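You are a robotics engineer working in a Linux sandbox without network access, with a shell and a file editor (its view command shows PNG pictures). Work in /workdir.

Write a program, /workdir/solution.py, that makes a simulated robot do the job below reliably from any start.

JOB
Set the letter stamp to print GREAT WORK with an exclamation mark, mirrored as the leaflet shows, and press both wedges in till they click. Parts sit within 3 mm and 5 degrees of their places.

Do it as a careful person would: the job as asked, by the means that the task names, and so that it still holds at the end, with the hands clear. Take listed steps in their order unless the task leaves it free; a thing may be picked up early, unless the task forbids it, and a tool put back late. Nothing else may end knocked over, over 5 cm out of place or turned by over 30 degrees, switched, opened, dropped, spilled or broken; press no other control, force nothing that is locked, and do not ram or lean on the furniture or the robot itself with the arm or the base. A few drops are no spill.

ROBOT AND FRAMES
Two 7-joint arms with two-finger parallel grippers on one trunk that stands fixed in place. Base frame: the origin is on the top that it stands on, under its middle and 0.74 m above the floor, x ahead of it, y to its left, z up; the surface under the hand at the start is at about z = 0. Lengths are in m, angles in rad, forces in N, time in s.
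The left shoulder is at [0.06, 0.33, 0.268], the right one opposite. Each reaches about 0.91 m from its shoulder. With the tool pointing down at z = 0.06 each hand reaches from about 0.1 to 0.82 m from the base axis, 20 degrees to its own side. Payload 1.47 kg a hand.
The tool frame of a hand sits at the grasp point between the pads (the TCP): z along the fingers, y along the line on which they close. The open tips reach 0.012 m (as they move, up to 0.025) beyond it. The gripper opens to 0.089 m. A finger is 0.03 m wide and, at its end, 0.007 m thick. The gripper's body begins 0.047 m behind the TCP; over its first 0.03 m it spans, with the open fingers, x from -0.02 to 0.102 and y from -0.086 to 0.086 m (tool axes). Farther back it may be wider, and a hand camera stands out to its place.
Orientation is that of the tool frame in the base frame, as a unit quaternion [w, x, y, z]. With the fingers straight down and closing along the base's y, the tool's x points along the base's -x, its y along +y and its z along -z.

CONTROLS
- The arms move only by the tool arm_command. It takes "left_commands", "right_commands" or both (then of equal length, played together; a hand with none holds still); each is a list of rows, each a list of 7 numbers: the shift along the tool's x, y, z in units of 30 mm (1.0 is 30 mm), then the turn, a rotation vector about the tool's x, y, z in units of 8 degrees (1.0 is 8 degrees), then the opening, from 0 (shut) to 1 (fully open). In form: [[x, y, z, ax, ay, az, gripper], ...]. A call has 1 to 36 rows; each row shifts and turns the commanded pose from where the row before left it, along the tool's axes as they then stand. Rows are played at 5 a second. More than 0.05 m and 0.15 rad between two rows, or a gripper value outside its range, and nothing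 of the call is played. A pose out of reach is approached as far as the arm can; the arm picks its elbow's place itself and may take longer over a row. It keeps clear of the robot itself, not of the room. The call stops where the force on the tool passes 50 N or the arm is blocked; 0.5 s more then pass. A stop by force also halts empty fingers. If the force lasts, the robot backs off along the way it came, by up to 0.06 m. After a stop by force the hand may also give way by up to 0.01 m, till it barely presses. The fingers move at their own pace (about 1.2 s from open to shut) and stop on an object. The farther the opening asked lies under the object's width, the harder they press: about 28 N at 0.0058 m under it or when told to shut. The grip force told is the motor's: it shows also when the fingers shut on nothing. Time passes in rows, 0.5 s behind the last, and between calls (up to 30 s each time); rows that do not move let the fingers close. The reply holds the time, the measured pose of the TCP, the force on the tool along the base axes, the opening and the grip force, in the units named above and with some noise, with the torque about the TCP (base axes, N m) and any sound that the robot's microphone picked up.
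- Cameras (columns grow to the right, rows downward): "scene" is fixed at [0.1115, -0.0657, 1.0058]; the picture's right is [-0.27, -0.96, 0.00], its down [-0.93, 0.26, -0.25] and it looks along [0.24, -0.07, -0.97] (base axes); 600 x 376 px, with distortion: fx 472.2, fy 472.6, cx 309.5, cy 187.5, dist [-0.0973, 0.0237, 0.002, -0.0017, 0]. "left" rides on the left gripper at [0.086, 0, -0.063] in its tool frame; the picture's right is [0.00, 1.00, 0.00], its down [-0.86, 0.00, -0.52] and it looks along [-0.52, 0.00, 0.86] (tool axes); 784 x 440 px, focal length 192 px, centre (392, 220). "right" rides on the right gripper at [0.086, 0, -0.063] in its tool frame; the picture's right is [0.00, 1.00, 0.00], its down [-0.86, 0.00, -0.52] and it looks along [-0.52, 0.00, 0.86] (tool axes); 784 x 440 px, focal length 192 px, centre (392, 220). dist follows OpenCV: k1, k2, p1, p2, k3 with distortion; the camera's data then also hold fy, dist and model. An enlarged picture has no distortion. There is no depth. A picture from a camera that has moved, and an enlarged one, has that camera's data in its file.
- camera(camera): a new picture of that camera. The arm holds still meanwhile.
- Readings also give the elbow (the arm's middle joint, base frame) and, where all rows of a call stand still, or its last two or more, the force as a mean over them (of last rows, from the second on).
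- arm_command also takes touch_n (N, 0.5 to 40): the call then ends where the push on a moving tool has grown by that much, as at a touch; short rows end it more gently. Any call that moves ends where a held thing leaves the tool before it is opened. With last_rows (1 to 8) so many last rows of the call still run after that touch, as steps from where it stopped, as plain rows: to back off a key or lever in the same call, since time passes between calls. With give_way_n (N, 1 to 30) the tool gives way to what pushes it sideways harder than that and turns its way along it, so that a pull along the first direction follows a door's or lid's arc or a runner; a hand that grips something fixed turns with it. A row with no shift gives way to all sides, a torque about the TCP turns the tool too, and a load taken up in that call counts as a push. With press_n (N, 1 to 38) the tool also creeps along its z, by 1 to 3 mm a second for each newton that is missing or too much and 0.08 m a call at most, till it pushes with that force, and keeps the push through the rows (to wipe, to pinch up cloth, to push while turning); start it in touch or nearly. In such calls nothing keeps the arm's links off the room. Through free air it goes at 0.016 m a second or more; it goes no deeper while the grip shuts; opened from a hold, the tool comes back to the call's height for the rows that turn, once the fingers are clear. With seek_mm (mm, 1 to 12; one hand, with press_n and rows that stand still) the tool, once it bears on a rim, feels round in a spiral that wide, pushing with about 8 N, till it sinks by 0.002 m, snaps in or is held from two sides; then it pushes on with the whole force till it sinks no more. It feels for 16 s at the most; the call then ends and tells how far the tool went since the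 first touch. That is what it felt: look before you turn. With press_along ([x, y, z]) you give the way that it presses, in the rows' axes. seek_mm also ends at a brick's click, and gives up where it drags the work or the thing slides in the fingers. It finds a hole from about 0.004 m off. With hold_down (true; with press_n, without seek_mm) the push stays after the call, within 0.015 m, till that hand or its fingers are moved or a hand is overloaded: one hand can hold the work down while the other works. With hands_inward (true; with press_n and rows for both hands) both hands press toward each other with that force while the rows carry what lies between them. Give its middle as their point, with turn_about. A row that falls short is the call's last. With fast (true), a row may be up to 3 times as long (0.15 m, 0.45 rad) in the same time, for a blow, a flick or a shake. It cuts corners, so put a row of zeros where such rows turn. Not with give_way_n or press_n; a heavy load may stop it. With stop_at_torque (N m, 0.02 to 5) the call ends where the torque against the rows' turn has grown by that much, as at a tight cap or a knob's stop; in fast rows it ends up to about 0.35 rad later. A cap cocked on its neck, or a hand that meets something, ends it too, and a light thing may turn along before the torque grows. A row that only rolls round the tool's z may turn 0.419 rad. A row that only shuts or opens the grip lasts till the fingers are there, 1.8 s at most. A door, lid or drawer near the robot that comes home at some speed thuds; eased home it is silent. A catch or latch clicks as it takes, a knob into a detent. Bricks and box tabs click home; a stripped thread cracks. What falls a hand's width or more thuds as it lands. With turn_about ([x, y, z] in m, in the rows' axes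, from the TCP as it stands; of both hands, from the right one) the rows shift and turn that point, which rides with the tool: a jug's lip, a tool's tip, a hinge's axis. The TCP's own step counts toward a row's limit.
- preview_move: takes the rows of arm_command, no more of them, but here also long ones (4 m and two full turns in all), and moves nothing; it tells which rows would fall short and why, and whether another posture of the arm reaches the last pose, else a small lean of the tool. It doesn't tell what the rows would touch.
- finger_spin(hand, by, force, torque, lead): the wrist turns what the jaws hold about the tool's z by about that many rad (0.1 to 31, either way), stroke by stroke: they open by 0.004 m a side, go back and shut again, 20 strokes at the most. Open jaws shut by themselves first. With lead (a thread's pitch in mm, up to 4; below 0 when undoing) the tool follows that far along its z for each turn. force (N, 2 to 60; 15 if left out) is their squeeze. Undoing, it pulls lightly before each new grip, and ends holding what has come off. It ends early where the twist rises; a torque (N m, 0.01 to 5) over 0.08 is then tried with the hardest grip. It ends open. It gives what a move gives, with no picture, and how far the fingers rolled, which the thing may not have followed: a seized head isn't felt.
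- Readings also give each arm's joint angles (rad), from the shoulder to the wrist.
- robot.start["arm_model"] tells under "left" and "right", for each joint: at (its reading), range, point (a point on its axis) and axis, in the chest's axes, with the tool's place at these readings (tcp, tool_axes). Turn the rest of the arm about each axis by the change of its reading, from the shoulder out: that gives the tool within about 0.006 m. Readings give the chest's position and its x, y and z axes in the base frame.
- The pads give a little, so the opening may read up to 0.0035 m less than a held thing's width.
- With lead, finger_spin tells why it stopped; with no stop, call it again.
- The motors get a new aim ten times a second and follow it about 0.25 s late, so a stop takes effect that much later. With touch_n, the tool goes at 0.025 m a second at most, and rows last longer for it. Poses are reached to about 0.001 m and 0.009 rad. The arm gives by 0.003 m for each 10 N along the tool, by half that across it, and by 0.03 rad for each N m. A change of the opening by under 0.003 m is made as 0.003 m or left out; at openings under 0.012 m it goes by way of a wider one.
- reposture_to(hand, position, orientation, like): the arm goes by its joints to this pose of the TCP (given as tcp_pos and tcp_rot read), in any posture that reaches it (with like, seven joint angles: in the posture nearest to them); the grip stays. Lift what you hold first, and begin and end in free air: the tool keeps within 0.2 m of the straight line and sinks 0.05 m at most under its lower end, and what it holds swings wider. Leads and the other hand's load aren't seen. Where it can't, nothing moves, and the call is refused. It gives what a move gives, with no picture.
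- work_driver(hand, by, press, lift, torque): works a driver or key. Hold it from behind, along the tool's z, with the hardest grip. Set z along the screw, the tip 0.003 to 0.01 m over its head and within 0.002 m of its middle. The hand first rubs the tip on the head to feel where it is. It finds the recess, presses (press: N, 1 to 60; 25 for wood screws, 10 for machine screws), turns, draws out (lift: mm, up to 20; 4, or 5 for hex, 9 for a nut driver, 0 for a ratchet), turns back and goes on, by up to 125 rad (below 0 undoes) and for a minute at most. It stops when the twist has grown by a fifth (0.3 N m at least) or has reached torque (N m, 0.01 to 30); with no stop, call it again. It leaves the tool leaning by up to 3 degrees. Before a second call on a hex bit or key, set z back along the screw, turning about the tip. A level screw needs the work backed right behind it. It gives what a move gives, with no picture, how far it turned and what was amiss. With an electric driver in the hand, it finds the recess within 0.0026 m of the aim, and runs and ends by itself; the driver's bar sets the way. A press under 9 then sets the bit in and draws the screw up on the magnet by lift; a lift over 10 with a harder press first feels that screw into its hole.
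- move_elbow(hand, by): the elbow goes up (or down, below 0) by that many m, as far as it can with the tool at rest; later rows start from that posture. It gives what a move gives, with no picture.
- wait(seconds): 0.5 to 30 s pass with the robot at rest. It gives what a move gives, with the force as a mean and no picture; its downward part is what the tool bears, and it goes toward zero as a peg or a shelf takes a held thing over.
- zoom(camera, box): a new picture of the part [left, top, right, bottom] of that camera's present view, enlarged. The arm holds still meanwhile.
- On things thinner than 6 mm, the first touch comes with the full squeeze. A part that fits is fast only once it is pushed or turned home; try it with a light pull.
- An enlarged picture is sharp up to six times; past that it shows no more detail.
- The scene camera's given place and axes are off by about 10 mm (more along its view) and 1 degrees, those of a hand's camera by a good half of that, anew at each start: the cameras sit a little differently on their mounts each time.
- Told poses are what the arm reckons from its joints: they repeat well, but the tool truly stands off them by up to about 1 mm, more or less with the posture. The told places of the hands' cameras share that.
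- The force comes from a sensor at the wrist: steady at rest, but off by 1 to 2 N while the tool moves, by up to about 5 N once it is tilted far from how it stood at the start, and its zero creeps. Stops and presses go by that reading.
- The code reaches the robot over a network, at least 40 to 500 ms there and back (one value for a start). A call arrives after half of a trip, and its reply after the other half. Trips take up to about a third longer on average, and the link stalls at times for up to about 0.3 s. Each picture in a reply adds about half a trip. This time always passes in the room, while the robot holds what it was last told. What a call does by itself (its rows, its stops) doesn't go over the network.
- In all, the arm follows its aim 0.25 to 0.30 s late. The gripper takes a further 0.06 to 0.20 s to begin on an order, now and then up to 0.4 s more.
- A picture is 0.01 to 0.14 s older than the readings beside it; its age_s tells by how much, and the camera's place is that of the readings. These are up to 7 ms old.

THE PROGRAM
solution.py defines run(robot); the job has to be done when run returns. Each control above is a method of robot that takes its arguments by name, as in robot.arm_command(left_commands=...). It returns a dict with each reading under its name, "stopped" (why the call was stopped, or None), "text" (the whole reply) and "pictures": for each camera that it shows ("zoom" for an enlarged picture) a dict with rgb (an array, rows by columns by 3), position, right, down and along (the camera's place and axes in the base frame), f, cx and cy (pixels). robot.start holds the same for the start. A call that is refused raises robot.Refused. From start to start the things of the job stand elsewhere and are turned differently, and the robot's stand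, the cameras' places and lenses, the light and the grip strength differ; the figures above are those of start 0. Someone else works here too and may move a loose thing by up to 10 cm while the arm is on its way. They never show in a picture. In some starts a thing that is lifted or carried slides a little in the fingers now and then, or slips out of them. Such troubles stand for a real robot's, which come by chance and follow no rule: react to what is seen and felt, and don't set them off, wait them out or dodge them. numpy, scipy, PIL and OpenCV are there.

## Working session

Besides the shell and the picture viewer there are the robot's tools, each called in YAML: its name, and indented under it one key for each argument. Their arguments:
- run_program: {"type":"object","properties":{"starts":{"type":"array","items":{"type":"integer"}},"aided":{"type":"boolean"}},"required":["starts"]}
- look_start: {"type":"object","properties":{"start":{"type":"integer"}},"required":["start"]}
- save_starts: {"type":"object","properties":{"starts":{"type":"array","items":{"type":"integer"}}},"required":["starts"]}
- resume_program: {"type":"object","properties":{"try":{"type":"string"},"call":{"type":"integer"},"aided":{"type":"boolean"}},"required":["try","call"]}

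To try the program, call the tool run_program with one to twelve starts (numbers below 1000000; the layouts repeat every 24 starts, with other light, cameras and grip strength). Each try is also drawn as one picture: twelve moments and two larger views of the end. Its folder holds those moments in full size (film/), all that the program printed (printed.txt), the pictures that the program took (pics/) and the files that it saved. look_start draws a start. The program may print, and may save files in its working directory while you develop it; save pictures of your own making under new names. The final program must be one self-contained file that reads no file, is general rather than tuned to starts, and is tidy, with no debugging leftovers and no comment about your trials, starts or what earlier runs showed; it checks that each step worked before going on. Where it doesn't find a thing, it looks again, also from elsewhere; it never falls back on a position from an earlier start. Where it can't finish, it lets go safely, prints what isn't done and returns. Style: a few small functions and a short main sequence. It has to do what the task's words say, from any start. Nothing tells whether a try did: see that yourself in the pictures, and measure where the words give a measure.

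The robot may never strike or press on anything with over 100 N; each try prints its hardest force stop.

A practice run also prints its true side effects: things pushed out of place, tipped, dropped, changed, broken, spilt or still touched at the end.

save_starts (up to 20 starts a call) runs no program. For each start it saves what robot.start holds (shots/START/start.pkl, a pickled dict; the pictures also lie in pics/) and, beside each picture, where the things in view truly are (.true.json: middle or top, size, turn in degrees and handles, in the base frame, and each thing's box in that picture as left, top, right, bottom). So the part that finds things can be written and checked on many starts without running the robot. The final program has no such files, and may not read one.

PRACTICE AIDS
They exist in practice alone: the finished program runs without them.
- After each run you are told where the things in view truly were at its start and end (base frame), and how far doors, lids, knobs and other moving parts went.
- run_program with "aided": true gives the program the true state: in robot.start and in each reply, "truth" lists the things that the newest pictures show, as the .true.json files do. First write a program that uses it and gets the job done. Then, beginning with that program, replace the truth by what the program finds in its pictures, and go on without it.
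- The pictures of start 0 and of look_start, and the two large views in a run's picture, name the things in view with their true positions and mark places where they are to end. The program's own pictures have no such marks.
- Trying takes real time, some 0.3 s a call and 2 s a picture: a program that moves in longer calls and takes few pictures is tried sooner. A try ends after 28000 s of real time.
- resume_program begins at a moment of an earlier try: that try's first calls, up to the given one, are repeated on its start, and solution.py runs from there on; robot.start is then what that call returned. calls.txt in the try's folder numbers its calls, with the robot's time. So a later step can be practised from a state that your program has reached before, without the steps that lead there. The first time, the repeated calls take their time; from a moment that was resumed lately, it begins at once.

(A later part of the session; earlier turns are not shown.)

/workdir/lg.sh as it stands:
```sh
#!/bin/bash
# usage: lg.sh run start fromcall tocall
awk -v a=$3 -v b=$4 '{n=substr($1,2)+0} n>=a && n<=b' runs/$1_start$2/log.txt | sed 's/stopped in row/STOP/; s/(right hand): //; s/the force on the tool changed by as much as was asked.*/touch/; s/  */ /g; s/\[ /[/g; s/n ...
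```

```bash
cd /workdir && cat src/d_vision.py src/x_debug.py
```

```text
# ------------------------------------------------------------------------------------------ seeing

def told_pose(picture):
    axes = Rotation.from_matrix(np.transpose([picture['right'], picture['down'], picture['along']]))
    return compose(axes, 1000 * np.array(picture['position']))


class View:
    """A picture of the hand's camera, with the camera's pose and the hand in front of it."""

    def __init__(self, picture, mount, lens, opening):
        self.told = told_pose(picture)
        self.camera, self.tool = self.told @ mount, self.told @ inv(lens)
        self.focal, self.centre = picture['f'], np.array([picture['cx'], picture['cy']]) - 0.5
        self.image = cv2.GaussianBlur(picture['rgb'].astype(np.float32), (0, 0), 0.8)
        self.hand = [(self.tool @ pose(*ball[:3]), ball[3], 0) for ball in hand_balls(opening)[:-5]]

    def project(self, points, camera=None):
        camera = self.camera if camera is None else camera
        local = (points - place_of(camera)) @ camera[:3, :3]
        return self.centre + self.focal * local[..., :2] / np.maximum(local[..., 2:], 5)

    def on_level(self, pixel, z):
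        """The point at height z that shows at this pixel."""
        ray = self.camera[:3, :3] @ [*(pixel - self.centre) / self.focal, 1]
        return place_of(self.camera) + ray * (z - self.camera[2, 3]) / min(ray[2], -1e-3)

    def scale(self, point):
        """Pixels per mm at this point."""
        return self.focal / max((point - place_of(self.camera)) @ self.camera[:3, 2], 5)

    def clear_of(self, boxes):
        """A picture that is 1 where neither the hand nor one of the boxes shows."""
        mask = np.ones(self.image.shape[:2], np.float32)
        for where, half, padding in [*self.hand, *boxes]:
            corners = self.project(apply(where, CUBE * (half + padding)))
            cv2.fillConvexPoly(mask, cv2.convexHull(corners.astype(np.int32)), 0)
        return mask


class Eye:
    """The right hand's camera.  lens is its told pose on the tool, mount the way that it truly sits off that."""

    def __init__(self, arm):
        picture = arm.robot.start['pictures']['right']
        self.arm, self.lens, self.mount, self.lenses = arm, inv(arm.tool) @ told_pose(picture), np.eye(4), []
        self.focal, self.size = picture['f'], np.array(picture['rgb'].shape[1::-1])

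    def facing(self, target, yaw, pitch, distance):
        """The stop from which the camera looks at the target."""
        camera = tool_pose([0, 0, 0, yaw, pitch]) @ self.lens
        return stop_of(tool_pose([*target - distance * camera[:3, 2] - place_of(camera), yaw, pitch]))

    def enlarge(self, pixel, zoom):
        half = self.size / 2 / zoom
        pixel = np.clip(pixel, half + 0.01, self.size - half - 0.01)
        picture = self.arm.robot.zoom(camera='right', box=[*pixel - half, *pixel + half])['pictures']['zoom']
        self.lenses.append(inv(self.arm.tool) @ told_pose(picture))
        lenses = np.array(self.lenses)
        self.lens = compose(Rotation.from_matrix(lenses[:, :3, :3]).mean(), np.median(place_of(lenses), 0))
        return View(picture, self.mount, self.lens, self.arm.width)

    def look(self, target, zoom):
        local = apply(inv(self.arm.tool @ self.lens @ self.mount), [target])[0]
        return self.enlarge(self.size / 2 + self.focal * local[:2] / max(local[2], 5), zoom)

    def overlook(self):
        """A wide picture of what lies in front of the fingers."""
        return self.enlarge(self.size * (0.5, 0.335), 5 / 3)


def sample(image, pixels, border=cv2.BORDER_CONSTANT):
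    return cv2.remap(image, pixels.astype(np.float32), None, cv2.INTER_LINEAR, borderMode=border)


def find_oblong(views, kind, area, hidden, slack, lift=0):
    """Search an area for the four top edges of the frame or the bar; slack allows for unsure views."""
    length, width, height = SIZES[kind]
    cell, middle = 2, np.array([330, -180])
    grid = np.stack(np.meshgrid(*[np.arange(-560, 560, cell)] * 2), -1)
    level = np.dstack([grid + middle, np.full(grid.shape[:2], height + lift)])
    flats = []
    for view in views:
        pixels = view.project(level)
        grey = np.maximum(sample(view.image, pixels).mean(2), (kind == 'bar') * np.median(view.image) / 2)
        shade = cv2.GaussianBlur(np.log(grey + 15), (0, 0), 0.6)
        seen = cv2.erode(sample(view.clear_of(hidden), pixels) * inside(level, area), np.ones((7, 7))) > 0.99
        flats.append(np.dstack([*np.clip(np.gradient(shade), -0.12, 0.12)[::-1] * seen, seen]).astype(np.float32))
    best = (-1, None)
    for yaw in np.arange(-180, 0, 2.0):
        turn = pose(yaw=yaw)[:2, :2]
        pixels = (grid @ turn.T + 560) / cell
        sums = np.zeros((4,) + grid.shape[:2], np.float32)
        for flat in flats:
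            turned = sample(flat, pixels)
            for axis, span in enumerate([(1, int(width / cell) | 1), (int(length / cell) | 1, 1)]):
                slope = np.abs(cv2.blur(turned[..., :2] @ turn[:, axis].astype(np.float32), span))
                sums[axis] += cv2.dilate(slope, np.ones((slack, slack)))
                sums[axis + 2] += cv2.blur(turned[..., 2], span)
        ends, flanks = sums[:2] / (sums[2:] + 0.5)
        along, across = round(length / 2 / cell), round(width / 2 / cell)
        flanks = np.roll(flanks, across, 0) * np.roll(flanks, -across, 0)
        beyond = np.maximum(np.roll(flanks, 2 * along, 1), np.roll(flanks, -2 * along, 1))
        score = np.maximum(flanks - beyond, 0) * np.sqrt(np.roll(ends, along, 1) * np.roll(ends, -along, 1))
        peak = np.unravel_index(score.argmax(), score.shape)
        if score[peak] > best[0]:
            best = score[peak], resting(kind, *turn @ grid[peak] + middle, pose(yaw=yaw))
    return best[1].moved(pose(z=lift)), best[0] ** (1 / 3)


def find_leaflet(views, near):
    """The pose of the leaflet's foot, from the pattern of its drawings."""
    spots = np.stack(np.meshgrid(np.arange(-195, 200, 13), np.arange(10, 260, 13), [0]), -1).reshape(-1, 3)
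    pattern = sum(dark * np.clip(np.min((45, 27) - np.abs(spots[:, :2] - (u, v)), 1) / 10, 0, 1)
                  for u, v, dark in DRAWINGS)
    for step, turn, steps in ((12, 5, 12), (4, 2, 4), (1.5, 0.5, 4)):
        x, y, yaw = np.meshgrid(*[np.arange(-steps, steps + 1)] * 2, np.arange(-5, 6))
        poses = near @ pose(step * x.ravel(), step * y.ravel(), 0, turn * yaw.ravel())
        points, scores, weights = apply(poses @ SHEET, spots).astype(np.float32), 0, 0
        for view in views:
            shade = np.log(view.image.mean(2) + 15)
            shade = cv2.GaussianBlur(shade, (0, 0), 25) - cv2.GaussianBlur(shade, (0, 0), 2.5)
            shade, seen = np.moveaxis(sample(np.dstack([shade, view.clear_of([])]), view.project(points)), -1, 0)
            count = seen.sum(1, keepdims=True) + 1
            a, b = (seen * (v - (seen * v).sum(1, keepdims=True) / count) for v in (shade, pattern))
            scores += count[:, 0] * (a * b).sum(1) / np.sqrt((a * a).sum(1) * (b * b).sum(1) + 1e-3)
            weights += count[:, 0]
        near = poses[np.argmax(scores / (weights + 100))]
    return near


def edge_points(thing, view, outline_only=False):
    """Points on those edges of a thing that face the camera, and the edges' directions, in its own axes."""
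    eye = apply(inv(thing.pose), [place_of(view.camera)])[0]
    points, directions, spacing = [], [], {'frame': 2.5, 'bar': 5}.get(thing.kind, 1.2)
    for start, end, *faces in edges_of(thing.kind, thing.upright):
        length = np.linalg.norm(end - start)
        if sum(face @ (eye - start) > 0 for face in faces) in ((1,) if outline_only else (1, 2)):
            count = max(round(length / spacing), 14 if thing.kind == 'bar' else 1)
            points += [start + (end - start) * (k + 1) / (count + 1) for k in range(count)]
            directions += [(end - start) / length] * count
    return np.array(points), np.array(directions)


def match_edges(thing, view, mask, reach):
    """Look across the thing's edges, up to reach mm, for the edges in the picture."""
    points, directions = edge_points(thing, view, outline_only=reach > 3)
    pixels = view.project(apply(thing.pose, points))
    along = view.project(apply(thing.pose, points + directions)) - pixels
    along /= np.linalg.norm(along, axis=1, keepdims=True) + 1e-9
    across, span = along[:, ::-1] * (1, -1), max(round(reach * view.scale(thing.place)), 2)
    offsets = np.arange(-span - 2, span + 3)
    lines = pixels[:, None] + offsets[:, None] * across[:, None]
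    strip = np.mean([sample(view.image, lines + k * along[:, None]) for k in (-2, 0, 2)], 0)
    slopes = np.linalg.norm(strip[:, 2:] - strip[:, :-2], axis=2)
    best = (slopes * np.exp(-0.5 * (offsets[1:-1] / span) ** 2))[:, 1:-1].argmax(1) + 1
    before, peak, after = (slopes[np.arange(len(best)), best + k] for k in (-1, 0, 1))
    shift = offsets[best + 1] + np.clip(0.5 * (after - before) / np.maximum(2 * peak - before - after, 1e-6), -1, 1)
    seen = sample(mask, lines).min(1) > 0.99
    found = (peak >= np.maximum(before, after)) & (peak > 3.5)
    return points[seen], (pixels + shift[:, None] * across)[seen], across[seen], found[seen]


def fit(thing, views, spread, hidden=(), reaches=(2.5, 1.2, 0.7), axes=np.eye(4)):
    """Move the thing till its edges lie on those in the pictures; gives the share that then do.

    spread tells how far it may move: along and about the axes, as (x, y, z, yaw, pitch, roll).
    With twelve numbers, the camera's place on the hand is found with it.
    """
    spread = np.r_[spread, np.zeros(6)][:12]
    free, pivot = np.flatnonzero(spread), compose(Rotation.from_matrix(axes[:3, :3]), thing.place)
    local, cameras = inv(pivot) @ thing.pose, [view.camera for view in views]
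    masks, change = [view.clear_of(hidden) for view in views], np.zeros(12)

    def misses(change):
        where, mount = pivot @ pose(*change[:6]) @ local, pose(*change[6:])
        return np.concatenate([((view.project(apply(where, points), camera @ mount) - pixels) * across).sum(1)
                               / view.scale(thing.place)
                               for view, camera, (points, pixels, across, _) in zip(views, cameras, matches)])

    for reach in reaches:
        matches = [match_edges(thing, view, mask, reach) for view, mask in zip(views, masks)]
        found = np.concatenate([match[3] for match in matches])
        for _ in range(5):
            miss = misses(change)
            slopes = np.stack([misses(change + 0.01 * np.eye(12)[k]) - miss for k in free], 1) / 0.01
            weighted = slopes.T * found / reach ** 2 / (1 + (miss / (0.1 + reach / 6)) ** 2)
            change[free] -= np.linalg.solve(weighted @ slopes + np.diag(spread[free] ** -2.0),
                                            weighted @ miss + change[free] / spread[free] ** 2)
        thing.pose = pivot @ pose(*change[:6]) @ local
        for view, camera in zip(views, cameras):
            view.camera = camera @ pose(*change[6:])
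    good = found & (np.abs(misses(change)) < 0.35)
    if thing.kind == 'bar':       # one of its flanks alone is any straight edge: both have to fit
        eyes = apply(inv(thing.pose), [place_of(view.camera) for view in views])
        left = np.concatenate([np.cross(match[0], eye)[:, 0] > 0 for match, eye in zip(matches, eyes)])
        return np.sqrt(np.prod([good[side].sum() / (side.sum() + 5) for side in (left, ~left)]))
    return good.sum() / (len(good) + 10)


# ---- development only
import pickle as _pk, time as _tm, traceback as _tb, sys as _sys
_LOG = open('log.txt', 'w'); _N = [0]; _T = [0.0]; _B = []; _SEED = [0]; _TRUTH = {}
np.set_printoptions(precision=2, suppress=True, linewidth=220)
def _log(*a):
    print(f'[{_N[0]} t{_T[0]:.0f}]', *a, file=_LOG, flush=True)
def _six(T):
    return np.r_[T[:3, 3], Rotation.from_matrix(T[:3, :3]).as_euler('ZYX', degrees=True)]
class _Spy:
    def __init__(s, r): s.r, s.start, s.Refused = r, r.start, r.Refused
    def __getattr__(s, name):
        def call(**k):
            _N[0] += 1
            try: rep = getattr(s.r, name)(**k)
            except Exception as e:
                _log('REFUSED', name, e); raise
            if 'right_tcp_pos' in rep:
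                _T[0] = rep['t']
                o = {a: b for a, b in k.items() if not a.endswith('commands') and a not in ('position', 'orientation', 'like')}
                snd = [l for l in rep['text'].split('\n') if any(w in l.lower() for w in ('click', 'sound', 'thud', 'heard', 'seek', 'felt', 'short'))]
                _log('  ', name[:4], len(k.get('right_commands', [])), o or '', stop_of(read_tool(rep)), 'w%.1f' % (1000 * rep['right_width']), 'F', np.array(rep['right_contact_force']), 'M', np.array(rep['right_moment']), rep['stopped'] or '', *snd)
            elif name == 'preview_move' and 'fall short' in rep['text']: _log('  preview', rep['text'][:300].replace('\n', ' '))
            if rep.get('truth'): _TRUTH['now'] = rep['truth']
            if 'heard' in rep['text'] and 'text' not in _TRUTH: _TRUTH['text'] = 1; _log('TEXT', repr(rep['text'][-300:]), list(rep))
            return rep
        return call
def _near_truth(thing):
    ts = [t for t in _TRUTH.get('now', []) if (t['name'] == 'letter frame') == (thing.kind == 'frame')]
    if not ts: return ''
    t = min(ts, key=lambda t: np.linalg.norm(1000 * np.array(t['centre']) - thing.place))
    return f"TRUE {t['name']} {1000 * np.array(t['centre'])} yaw {t['yaw']} tilt {t.get('tilt')}"
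def _draw(view, things, tag, hidden=()):
    im = np.clip(view.image * 200 / np.percentile(view.image, 97), 0, 255).astype(np.uint8)
    m = view.clear_of(hidden); im[m < .5] = (im[m < .5] * 0.8 + np.array([0, 0, 35])).astype(np.uint8)
    for t in things:
        for q in view.project(apply(t.pose, edge_points(t, view)[0])): cv2.circle(im, (int(round(q[0])), int(round(q[1]))), 1, (0, 255, 0), -1)
    cv2.imwrite(f'o{_N[0]:04d}_{tag}.jpg', im[:, :, ::-1], [1, 85])
def _wrap(name, after):
    f = globals()[name]
    def g(*a, **k):
        t0 = _tm.process_time(); r = f(*a, **k); after(r, _tm.process_time() - t0, *a, **k); return r
    globals()[name] = g
def _bf(r, dt, thing, starts, views, spread, hidden=(), *a):
    _log('best_fit', thing.kind, len(starts), _six(r[0].pose), 'moved', _six(inv(starts[0]) @ r[0].pose), 'q%.2f' % r[1], _near_truth(r[0]))
    if _B and thing.kind == 'frame': _log('  told-aim', _six(inv(tool_pose(_B[0].arm.aim)) @ views[0].tool))
    _draw(views[0], [r[0]], 'fit' + thing.kind.replace('!', 'X'), hidden)
def _rc(r, dt, views, near, *a, **k):
    view = views[0]
    _log('recognise', near, r and (r.kind, _six(r.pose)), _near_truth(r) if r else '')
    _draw(view, [r] if r else [], 'rec')
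_wrap('best_fit', _bf); _wrap('recognise', _rc)
import warnings; warnings.simplefilter('ignore')
_wrap('plan', lambda r, dt, arm, goals, *a, **k: _log('plan', len(goals), '%.1fs' % dt, None if r is None else r[1][-1], '' if r is None else r[1][0][:2]))
_wrap('find_oblong', lambda r, dt, *a, **k: _log('oblong', r[0].kind, _six(r[0].pose), '%.3f' % r[1]))
_wrap('find_leaflet', lambda r, dt, *a, **k: _log('leaflet', _six(r)))
def _enter(name):
    f = globals()[name]
    def g(bench, *a, **k):
        _B[:] = [bench]
        _log('>>', name, *[x.kind for x in a if isinstance(x, Thing)])
        if name == 'install':
            _pk.dump(dict(mount=bench.eye.mount, frame=bench.frame.pose, leaflet=bench.leaflet, loose=[(p.kind, p.pose) for p in bench.loose], done=len(bench.seated), n=_N[0]), open(f'state{len(bench.seated):02d}.pkl', 'wb'))
            if not bench.seated: _log('mount', _six(bench.eye.mount), 'frame', _six(bench.frame.pose))
        try: return f(bench, *a, **k)
        except Trouble as e:
            _log('TROUBLE in', name, e); raise
    globals()[name] = g
for _n in ('install', 'pick', 'fetch', 'take', 'put_down', 'set_in_frame', 'press_wedge', 'is_in_place'): _enter(_n)
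def _fallen(r, dt, views, *a, **k):
    _log('FALLEN', '%.1fs' % dt, len(views), r and (type(r).__name__, r.kind, _six(r.pose), getattr(r, 'top', '')), _near_truth(r) if r else '')
    for i, v in enumerate(views): _draw(v, [r] if r else [], f'fallen{i}')
    b = _B[0]
    _pk.dump(dict(views=[dict(image=v.image.astype(np.uint8), camera=v.camera, told=v.told, tool=v.tool, focal=v.focal, centre=v.centre, hand=v.hand) for v in views], args=a, frame=b.frame.pose, seated=len(b.seated), truth=_TRUTH.get('now')), open(f'fallen{_N[0]:04d}.pkl', 'wb'))
_wrap('fallen_block', _fallen); _wrap('fallen_bar', _fallen)
_wrap('stray_middle', lambda r, dt, views, near, *a: _log('stray_middle', near, '->', r))
_run = run
def run(robot):
    t0 = _tm.time()
    _SEED[0] = int(robot.start['pictures']['scene']['rgb'].sum())
    try: _run(_Spy(robot))
    except Exception:
        _log(_tb.format_exc()); print(_tb.format_exc()[-600:])
    print('calls', _N[0], 't', _T[0], 'real', round(_tm.time() - t0))
```

```bash
cd /workdir && ./lg.sh 016 32 60 110 200 | head -90; grep -h "best_fit bar" runs/016_start*/log.txt | sed 's/  */ /g' | awk '{print $1,$5,$0}' | sed 's/.*\(\[[0-9]* t[0-9]*\]\) best_fit bar \([0-9]*\) .* q\([0-9.]*\) .*/\1 n\2 q\3/' | tr '\n' ';'
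```

```text
[60 t102] arm_ 7 [319.7 -150. 279.9 -61.85 -0.16] w31.9 F [-0.2 -0.1 -0.1] M [0.02 -0.02 -0.01] 
[61 t103] repo 0 {'hand': 'right'} [319.5 -150.2 279.7 -61.85 -0.22] w31.9 F [0.4 -0.2 0.3] M [0.03 0.07 0. ] 
[61 t103] >> pick bar
[62 t103] plan 2 0.1s [420.28 -297.09 27.9 -89.8 -0. ] [353.43 -199.03]
[63 t106] arm_ 9 [420.3 -298.1 77.5 -89.68 -0.16] w29.3 F [0. -0.2 0.3] M [0.02 0. 0. ] 
[64 t106] best_fit bar 35 [420.47 -297.91 6.9 -89.97 0. 0. ] moved [6.82 24.19 0. -0.17 0. 0. ] q0.62 TRUE line bar [421. -299. 7.] yaw 90.0 tilt 0
[64 t106] best_fit bar 7 [420.47 -297.85 6.9 -89.97 0. 0. ] moved [2.94 -0. 0. -0. 0. 0. ] q0.61 TRUE line bar [421. -299. 7.] yaw 90.0 tilt 0
[64 t106] >> take bar
[65 t108] arm_ 1 [420.1 -298.5 59. -90.08 -0.16] w29.3 F [0.2 0. 0.4] M [0. 0.04 0. ] 
[66 t110] arm_ 7 {'touch_n': 8} [420.5 -298. 27.4 -90.08 -0.16] w29.3 F [0.1 -0.1 0.4] M [0.02 0. 0.01] 
[67 t112] arm_ 2 [420.2 -298.1 27.3 -90.08 -0.24] w16.0 F [0. -0.3 0.3] M [0.05 -0.01 0.01] 
[68 t113] arm_ 3 [420. -298. 77.3 -90.08 -0.08] w16.0 F [0.1 -0.1 -0.7] M [0.06 0.02 0. ] 
[68 t113] >> set_in_frame bar
[69 t113] plan 2 0.1s [285.1 -58.76 39.14 89.87 -0.24] [375.35 -218.15]
[70 t119] arm_ 24 [284.9 -59.6 76.7 89.84 -0.32] w16.0 F [-0.2 -0.1 -0.1] M [-0.04 -0.01 -0.01] 
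[71 t119] best_fit frame 1 [285.14 -58.4 10.82 -90.27 0. 0. ] moved [-0.62 0.03 -0.08 -0.14 0. 0. ] q0.63 TRUE letter frame [285. -60. 12.] yaw -90.0 tilt 0
[71 t119] told-aim [0.53 0.32 0.63 -0.03 0.3 -0.17]
[72 t119] best_fit bar 1 [285.55 -57.27 56.69 -90.25 0.35 0.18] moved [-1.03 -0.02 0.59 -0.11 0.06 0.02] q0.30 TRUE line bar [286. -2. 57.] yaw -90.0 tilt 0
[72 t119] best_fit bar 7 [285.53 -57.19 57.36 -90.31 -0.06 0.19] moved [2.91 -0.02 0.66 -0.06 -0.41 0.01] q0.36 TRUE line bar [286. -2. 57.] yaw -90.0 tilt 0
[72 t119] best_fit bar 60 [285.61 -53.11 56.18 -90.26 1.31 0.16] moved [-5.19 0.02 0.05 -0.11 1.02 -0.01] q0.34 TRUE line bar [286. -2. 57.] yaw -90.0 tilt 0
[72 t119] best_fit bar 7 [285.59 -52.79 56.29 -90.27 1.55 0.16] moved [2.68 -0.02 0.11 -0.01 0.23 0.01] q0.37 TRUE line bar [286. -2. 57.] yaw -90.0 tilt 0
[73 t122] arm_ 5 {'touch_n': 5} [285.4 -63.5 52.6 89.84 0.65] w16.0 F [0. 0.1 0.1] M [0.02 0.02 0.02] 
[74 t124] arm_ 11 {'touch_n': 5} [286.1 -63.3 51.3 90. 0.73] w16.0 F [0. 0.1 -0.1] M [0.04 -0.02 0. ] STOP 5 touch
[75 t125] arm_ 2 [286.1 -63.3 51.3 90. 0.73] w16.0 F [0.2 -0.5 0.2] M [0.06 0.02 0. ] 
[76 t129] arm_ 2 {'press_n': 8, 'seek_mm': 3} [286.4 -63. 40.5 91.06 -5.19] w16.0 F [-0.1 -0.4 0.6] M [-0.05 0.02 0. ] STOP 2 it sank and bears again, or is held from two sides; the commanded pose is 
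[77 t130] arm_ 2 [286.5 -62.9 40.5 91.06 -5.19] w24.3 F [-0.1 -0.4 0.3] M [0.05 -0.01 0. ] 
[78 t132] arm_ 3 [286.5 -63. 90.6 91.06 -5.27] w24.3 F [0. -0.2 0.3] M [0.02 0.01 0. ] 
[78 t132] >> is_in_place bar
[79 t132] best_fit bar 3 [285.43 -57.7 18.68 -90.44 1.5 -0.36] moved [-0.7 0.28 0.01 -0.17 1.5 -0.36] q0.23 TRUE line bar [285. -4. 29.] yaw -89.0 tilt 8
[80 t132] plan 1 0.0s [320. -150. 280. 76.05 -0. ] [297.6 -92. ]
[81 t135] arm_ 7 [319.8 -150.4 280.1 76.35 -0.32] w24.3 F [0.1 0.1 0.3] M [-0.01 0.01 0.01] 
[82 t136] repo 0 {'hand': 'right'} [319.9 -150.6 280. 76.35 -0.23] w24.3 F [0.3 -0.2 0.3] M [0.03 0.05 0.01] 
[83 t138] repo 0 {'hand': 'right'} [305.6 -180.7 304.2 0.03 -28.13] w24.3 F [0.5 0.6 1. ] M [-0.08 0.11 -0.02] 
[85 t143] repo 0 {'hand': 'right'} [242.4 -188.5 304.3 169.98 -22.11] w24.3 F [-0.3 -0.4 -0.4] M [0.05 0.01 -0.04] 
[87 t146] repo 0 {'hand': 'right'} [320.4 -48.7 304.1 90. -24.81] w24.3 F [-0.2 0.1 -0.1] M [0.02 -0.02 -0.02] 
[89 t150] repo 0 {'hand': 'right'} [329.5 -301.6 304.5 -89.74 -24.83] w24.3 F [0.2 0.2 0.3] M [-0.04 0.03 0.01] 
[90 t150] leaflet [469.49 -59.48 0. -89.5 0. 0. ]
[90 t150] oblong bar [312.79 -110.49 6.9 -112. 0. 0. ] 0.035
[91 t150] plan 24 0.1s [284.84 -86.24 145.74 -90. -0. ] [314.68 -229.68]
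[92 t157] arm_ 10 [284. -86.3 145.6 -90.08 -0.24] w24.3 F [0.3 -0.1 0. ] M [0.01 0.05 0.01] 
[94 t157] plan 24 0.1s [312.99 -58.65 145.74 -0. -0. ] [294.22 -77.04]
[95 t161] arm_ 13 [312.9 -58.5 145.4 -0.11 -0.23] w24.3 F [0.2 -0.1 0.2] M [0. 0.03 0.01] 
[97 t161] plan 24 0.1s [285.45 -30.54 145.72 90. -0. ] [303.81 -49.28]
[98 t165] arm_ 13 [285.2 -30.3 145.8 89.84 0.08] w24.3 F [0.1 -0.2 0.1] M [0.01 0.02 0.01] 
[100 t165] plan 24 0.1s [257.77 -53.29 145.73 170. -0. ] [276.22 -38.12]
[101 t169] arm_ 13 [257.5 -53.6 145.2 169.9 -0.02] w24.3 F [0.1 -0.2 0.3] M [0.04 0.02 0.01] 
[102 t169] oblong bar [290.03 -6.5 18.9 -92. 0. 0. ] 0.039
[102 t169] oblong bar [340. -60. 18.9 -90. 0. 0. ] 0.048
[102 t169] oblong bar [234.25 -56.58 18.9 -92. 0. 0. ] 0.032
[102 t169] oblong bar [288.55 1.33 18.9 -94. 0. 0. ] 0.062
[102 t169] best_fit bar 36 [285.25 -3.35 27.27 -88.87 8.38 0.78] moved [7.93 -4.93 20.37 3.13 8.38 0.78] q0.60 TRUE line bar [285. -4. 29.] yaw -89.0 tilt 8
[102 t169] best_fit bar 12 [285.24 -3.38 27.3 -88.82 8.4 0.53] moved [3.02 -0.01 0.03 0.05 0.02 -0.26] q0.60 TRUE line bar [285. -4. 29.] yaw -89.0 tilt 8
[102 t169] FALLEN 4.3s 4 ('Stray', 'bar', ([285.24, -3.38, 27.3 , -88.82, 8.4 , 0.53]), np.float64(34.19944868878476)) TRUE line bar [285. -4. 29.] yaw -89.0 tilt 8
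[103 t169] plan 1 0.0s [320. -150. 280. 150. -0.] [278.51 -85.52]
[104 t175] arm_ 7 [319.9 -150.9 280.3 149.87 -0. ] w24.3 F [0.2 0.2 0.2] M [-0.04 0.03 0. ] 
[105 t176] repo 0 {'hand': 'right'} [320.2 -150.1 280.1 149.87 -0. ] w24.3 F [0.2 -0.1 0. ] M [0.01 0.03 0. ] 
[105 t176] >> fetch bar
[106 t176] plan 720 0.3s [285.49 -15.38 38.9 91.18 -0. ] [308.5 -105.13]
[107 t179] arm_ 9 [285.4 -14.5 89.3 90.89 -0. ] w36.5 F [0. 0. 0.3] M [0.01 0.01 0.02] 
[107 t179] >> take bar
[108 t180] arm_ 1 [286. -15.2 71.3 91.13 -0.08] w36.5 F [0.2 0. 0.1] M [0. 0.03 0.01] 
[109 t182] arm_ 7 {'touch_n': 8} [285.4 -15.9 38.9 91.13 -0.08] w36.5 F [0.5 -0.1 0.2] M [0. 0.07 0.01] 
[110 t184] arm_ 2 [285.2 -15.8 38.9 91.13 -0.08] w16.0 F [0.1 -0.4 0.5] M [0.01 0.04 0.01] 
[48 t76] n35 q0.67;[48 t76] n7 q0.64;[66 t106] n35 q0.67;[66 t106] n7 q0.68;[74 t115] n1 q0.88;[74 t115] n7 q0.89;[79 t123] n3 q0.60;[50 t82] n35 q0.59;[50 t82] n7 q0.56;[58 t95] n1 q0.76;[58 t95] n7 q0.76;[63 t103] n3 q0.64;[47 t84] n35 q0.46;[47 t84] n7 q0.55;[55 t96] n1 q0.62;[55 t96] n7 q0.74;[63 t117] n3 q0.39;[48 t77] n35 q0.38;[48 t77] n7 q0.37;[54 t83] n35 q0.29;[69 t108] n35 q0.68;[69 t108] n7 q0.66;[85 t130] n35 q0.63;[85 t130] n7 q0.62;[93 t143] n1 q0.61;[93 t143] n7 q0.71;[98 t150] n3 q0.52;[47 t89] n35 q0.48;[47 t89] n7 q0.49;[55 t101] n1 q0.70;[55 t101] n7 q0.73;[60 t111] n3 q0.49;[47 t79] n35 q0.41;[47 t79] n7 q0.40;[56 t94] n1 q0.65;[56 t94] n7 q0.67;[61 t102] n3 q0.56;[47 t80] n35 q0.54;[47 t80] n7 q0.54;[64 t106] n35 q0.62;[64 t106] n7 q0.61;[72 t119] n1 q0.30;[72 t119] n7 q0.36;[72 t119] n60 q0.34;[72 t119] n7 q0.37;[79 t132] n3 q0.23;[102 t169] n36 q0.60;[102 t169] n12 q0.60;[129 t212] n36 q0.54;[129 t212] n12 q0.54;[135 t228] n35 q0.59;[135 t228] n7 q0.57;[143 t238] n1 q0.74;[143 t238] n7 q0.72;[148 t246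] n3 q0.69;[47 t80] n35 q0.46;[47 t80] n7 q0.42;[55 t90] n1 q0.83;[55 t90] n7 q0.82;[63 t105] n3 q0.57;[47 t77] n35 q0.52;[47 t77] n7 q0.53;[55 t88] n1 q0.73;[55 t88] n7 q0.81;[62 t103] n3 q0.51;[47 t77] n35 q0.58;[47 t77] n7 q0.58;[55 t90] n1 q0.76;[55 t90] n7 q0.77;[63 t107] n3 q0.67;
```

```bash
cd /workdir && cat dat.py | head -40; cat ed.py; sed -n 1,157p src/b_kit.py
```

```text
import pickle,glob,numpy as np,cv2
def load(s,run='010'):
    log,T=pickle.load(open(f'/workdir/runs/{run}_start{s}/log.pkl','rb')); return log,T
def sheet(ims,cols,out,scale=1,labels=None):
    ims=[np.ascontiguousarray(i[:,:,::-1]) if i.ndim==3 else cv2.cvtColor(i,cv2.COLOR_GRAY2BGR) for i in ims]
    ims=[cv2.resize(i,None,fx=scale,fy=scale,interpolation=cv2.INTER_AREA) for i in ims]
    h=max(i.shape[0] for i in ims); w=max(i.shape[1] for i in ims)
    M=np.zeros((h*((len(ims)+cols-1)//cols),w*cols,3),np.uint8)
    for k,i in enumerate(ims):
        if labels: cv2.putText(i,str(labels[k]),(3,12),0,0.42,(0,255,255),1)
        M[k//cols*h:k//cols*h+i.shape[0],k%cols*w:k%cols*w+i.shape[1]]=i
    cv2.imwrite('/workdir/v/'+out,M)
S=[1,2,3,5,6,7,8,9]
import json,functools
@functools.lru_cache
def zmap(run,s):
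    d=f'/workdir/runs/{run}_start{s}'
    calls=[int(l.split()[0]) for l in open(d+'/calls.txt') if l.split()[-1]=='zoom']
    return dict(zip(calls,sorted(glob.glob(d+'/pics/*_zoom.png'),key=lambda f:int(f.split('/')[-1].split('_')[0]))))
def pic(run,s,n):
    f=zmap(run,s)[n]; d=json.load(open(f[:-3]+'json')); d['rgb']=cv2.imread(f)[:,:,::-1]; return d
def sub(f,*pairs):
    s=open(f'/workdir/src/{f}.py').read()
    for a,b in pairs:
        assert a in s,(f,a); s=s.replace(a,b)
    open(f'/workdir/src/{f}.py','w').write(s)
def between(f,a,b,new):
    s=open(f'/workdir/src/{f}.py').read(); i=s.index(a); j=s.index(b,i) if b else len(s)
    open(f'/workdir/src/{f}.py','w').write(s[:i]+new+s[j:])


# ----------------------------------------------------------------------------------------- the kit
# The x of the frame and of each part runs along the lines of type, y toward the letters' heads.

POCKET, NOTCH = np.array([125.9, 66.4]), 17
FLOOR, RIM, BAR_TOP, TYPE_TOP = 12, 22.1, 26, 39  # heights in the frame
RELIEF = 2                                        # how far a letter stands out of its block
LINES = ('GREAT', 'WORK!')
WIDTHS = {'G': 24, 'R': 21, 'E': 19, 'A': 24, 'T': 21, 'W': 28, 'O': 23, 'K': 22, '!': 15, 'wedge': 14}
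SIZES = {**{kind: (width - 0.6, 23.4, 25) for kind, width in WIDTHS.items()},
         'wedge': (13.4, 23.4, 23.4), 'bar': (138.6, 15.5, 13.8), 'frame': (153.2, 89.9, RIM)}
SYMMETRIC = ('O', 'bar', 'wedge')                 # these look and work the same after half a turn
GLYPHS = {                                        # outlines as seen on the blocks; holes run clockwise
    'G': ['-3.3 9.2 -6.4 7.8 -7.8 6.3 -8.6 4.5 -5 3.6 -3.5 5.4 -2 6.2 .8 6.3 2.7 5.6 4.1 4.4 4.9 2.4 5.1 -1.7 '
          '4.1 -4.3 3.2 -5.4 1 -6.5 -1.6 -6.5 -3.9 -5.9 -5.2 -5 -5.2 -2.3 -1 -2.3 -1 .5 -8.9 .5 -8.9 -6.4 -5.9 -8.4 '
          '-2.1 -9.4 2.3 -9.3 4.2 -8.7 6.2 -7.4 7.5 -6.1 8.4 -3.9 8.9 -1.3 8.9 2.3 7.6 5.8 5.6 7.8 3.2 9 .8 9.4'],
    'R': ['-6.2 7.7 -7.3 5.4 -7.4 2 -5.9 -.3 -3.5 -1.7 -8.4 -9.4 -4.1 -9.4 .2 -2.3 4.5 -2.3 4.5 -9.4 8.4 -9.4 '
          '8.4 9.4 -2.1 9.4 -4.2 8.9', '-3.6 4.3 -2.9 5.7 -1.3 6.4 4.5 6.4 4.5 .8 -1.1 .8 -2.6 1.3 -3.6 2.9'],
    'E': ['-6.8 9.4 -6.8 6.4 3.6 6.4 3.6 1.8 -6 1.8 -6 -1.4 3.6 -1.4 3.6 -6.2 -7.4 -6.2 -7.4 -9.4 7.4 -9.4 7.4 9.4'],
    'A': ['-2.4 9.4 -9.2 -9.4 -5.2 -9.4 -3.5 -4.6 3.5 -4.6 5.2 -9.4 9.2 -9.4 2.4 9.4', '0 6.1 2.6 -1.7 -2.6 -1.7'],
    'T': ['-8 9.4 -8 6.2 -1.9 6.2 -1.9 -9.4 1.9 -9.4 1.9 6.2 8 6.2 8 9.4'],
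    'W': ['11.8 9.4 8.1 9.4 5.2 -4.9 2 9.4 -2 9.4 -5.2 -4.9 -8.1 9.4 -11.8 9.4 -7.4 -9.4 -3 -9.4 0 5 3 -9.4 7.4 -9.4'],
    'O': ['1.5 9.4 -1.5 9.4 -4.1 8.7 -6.2 7.5 -7.2 6.5 -8.6 4.1 -9.2 1.5 -9.2 -1.5 -8.4 -4.4 -7.3 -6.3 -5.3 -8.1 '
          '-1.6 -9.4 1.6 -9.4 5.3 -8.1 7.3 -6.3 8.4 -4.4 9.2 -1.5 9.2 1.5 8.6 4.1 7.2 6.5 6.2 7.5 4.1 8.7',
          '1.2 6.4 2.9 5.7 4.3 4.2 5.2 1.6 5.2 -1.4 4.5 -3.9 3.5 -5.3 1.4 -6.3 -1.4 -6.3 -3.5 -5.3 -4.5 -3.9 '
          '-5.2 -1.4 -5.2 1.6 -4.3 4.2 -2.9 5.7 -1.2 6.4'],
    'K': ['-8.3 9.4 -.3 1.4 -8.8 -9.4 -4.2 -9.4 2.5 -.8 4.7 -2.5 4.7 -9.4 8.8 -9.4 8.8 9.4 4.7 9.4 4.7 1.2 -3.5 9.4'],
    '!': ['-1.9 -5.8 -1.9 -9.4 1.9 -9.4 1.9 -5.8', '-1.9 9.4 -1.6 -3.8 1.6 -3.8 1.9 9.4'],
}
GLYPHS = {kind: [np.array(text.split(), float).reshape(-1, 2) for text in texts] for kind, texts in GLYPHS.items()}
SHEET = pose(roll=60)                             # the leaflet's sheet, from the middle of its foot
DRAWINGS = [(0, 48, 1), (134, 44, 1), (-133, 214, 1), (-108, 28, 0.4), (-119, 114, 0.5), (-10, 130, 0.5),
            (148, 128, 0.5), (1, 214, 0.5), (120, 203, 0.5)]              # middle on the sheet, darkness
CUBE = np.array(list(product((-1, 1), repeat=3)), float)
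UPRIGHT = [pose()]
TOPPLED = [pose(pitch=90), pose(pitch=-90), pose(roll=90), pose(roll=-90), pose(roll=180)]
WEDGE_RESTS = [pose(), pose(pitch=90), pose(roll=90), pose(roll=180)]
FRAME_BODY = [((0, 0, -5), (76.6, 45, 6)), *(((0, y, 0), (76.6, 5.9, 11)) for y in (-39.1, 39.1)),
              *(((x, 0, 0), (6.9, 45, 11)) for x in (-69.8, 69.8))]       # floor and walls: middle, half size
HANDLES = [((x, 0, 0), (17, 12, 11)) for x in (-93, 93)]


def profile(kind):
    """A part's side view (x, z) about its middle; the wedge tapers toward its foot."""
    x, _, z = np.array(SIZES[kind]) / 2
    half = [(x - 2.5, -z), (x, 7 - z), (x, z)] if kind == 'wedge' else [(x, -z), (x, z)]
    return np.array(half + [(-u, v) for u, v in half[::-1]])


def sides(outline):
    """The sides of a closed outline: start, end and outward direction."""
    ends = np.roll(outline, -1, 0)
    along = (ends - outline) / np.linalg.norm(ends - outline, axis=1, keepdims=True)
    return zip(outline, ends, along[:, ::-1] * (1, -1))


@lru_cache
def edges_of(kind, lettered):
    """A part's edges: start, end, and two directions, from either of which the edge can be seen."""
    _, y, z = np.array(SIZES[kind]) / 2
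    faces, edges = list(sides(profile(kind))), []
    for (a, b, out), (_, _, after) in zip(faces, faces[1:] + faces[:1]):
        edges += [[(a[0], s * y, a[1]), (b[0], s * y, b[1]), (out[0], 0, out[1]), (0, s, 0)] for s in (-1, 1)]
        edges.append([(b[0], -y, b[1]), (b[0], y, b[1]), (out[0], 0, out[1]), (after[0], 0, after[1])])
    for outline in GLYPHS.get(kind, []) if lettered else []:
        for a, b, out in sides(outline):
            for side, level in ((out, z), (-out, z + RELIEF)):
                edges.append([(*a, level), (*b, level), (*side, 0), (*side, 0)])
    for u, v in product(*POCKET[:, None] / 2 * (-1, 1)) if kind == 'frame' else []:
        edges += [[(u, v, z), (*end, z), (0, 0, 1), (0, 0, 1)] for end in ((0, v), (u, np.sign(v) * NOTCH / 2))]
    return np.array(edges)


class Thing:
    """The frame, or a loose part, with the pose of its middle."""

    def __init__(self, kind, where):
        self.kind, self.pose = kind, where
        self.size = np.array(SIZES[kind], float)

    @property
    def place(self):
        return place_of(self.pose)

    @property
    def upright(self):
        return self.stance((0, 0, 1)) == 1

    def stance(self, up):
        """1 if it is upright with this direction up; the less, the more quarter turns it takes to get it so."""
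        x, _, z = np.round(up @ self.pose[:3, :3])
        return min(abs(z) + abs(x) / 2, 1) if self.kind == 'bar' else z

    def moved(self, by):
        return Thing(self.kind, by @ self.pose)

    def turned_like(self, other):
        """The same thing, with its axes turned half round if that changes nothing and suits the other pose."""
        flip = self.kind in SYMMETRIC and np.trace(self.pose[:3, :2].T @ other[:3, :2]) < 0
        return Thing(self.kind, self.pose @ pose(yaw=180 * flip))

    def settled(self):
        """The same thing at rest on the table, on the side that it has most nearly down."""
        up = self.pose[:3, np.abs(self.pose[2, :3]).argmax()]
        level, _ = Rotation.align_vectors([(0, 0, np.sign(up[2]))], [up])
        return resting(self.kind, *self.place[:2], compose(level * Rotation.from_matrix(self.pose[:3, :3]), 0))

    def corners(self):
        return apply(self.pose, [(x, s * self.size[1] / 2, z) for x, z in profile(self.kind) for s in (-1, 1)])

    def box(self, padding=0):
        """The box around it, a raised letter included."""
        relief = RELIEF * (self.kind in GLYPHS)
        return self.pose @ pose(z=relief / 2), (self.size + (0, 0, relief)) / 2, padding

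    def boxes(self, pieces, padding):
        return [(self.pose @ pose(*middle), np.array(half), padding) for middle, half in pieces]

    def squared(self):
        """The same thing, given in the tool's axes, as the closing fingers centre and turn it."""
        across = self.pose[:3, np.abs(self.pose[1, :3]).argmax()]
        turn, _ = Rotation.align_vectors([(0, np.sign(across[1]), 0)], [across])
        return Thing(self.kind, compose(turn * Rotation.from_matrix(self.pose[:3, :3]), self.place * (1, 0, 1)))


class Stray(Thing):
    """A part that lies askew or on something else.  Its pose is rough; it reaches up to top."""

    def __init__(self, kind, where, top):
        super().__init__(kind, where)
        self.top = top


def resting(kind, x, y, turn):
    """A thing turned this way that lies on the table at x, y."""
    thing = Thing(kind, pose(x, y) @ turn)
    thing.pose[2, 3] = RELIEF * (kind in GLYPHS and turn[2, 2] < -0.9) - thing.corners()[:, 2].min()
    return thing


def leaflet_box(leaflet, padding):
    return leaflet @ SHEET @ pose(0, 150, -100), np.array([210, 150, 100]), padding


def assembly():
    """The parts in the leaflet's order, each at its place in the frame's axes."""
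    def seated(kind, x, y):
        return Thing(kind, pose(x, y, FLOOR + (SIZES[kind][2] - RIM) / 2))

    letters, wedges = [], []
    for line, y in zip(LINES, (20.6, -20.6)):
        kinds = [*line, 'wedge']
        room = np.array([WIDTHS[kind] + 0.4 for kind in kinds])
        *blocks, wedge = map(seated, kinds, room.sum() / 2 - np.cumsum(room) + room / 2, [y] * len(kinds))
        letters, wedges = letters + blocks, wedges + [wedge]
    return [seated('bar', 0, 0), *letters, *wedges]
```

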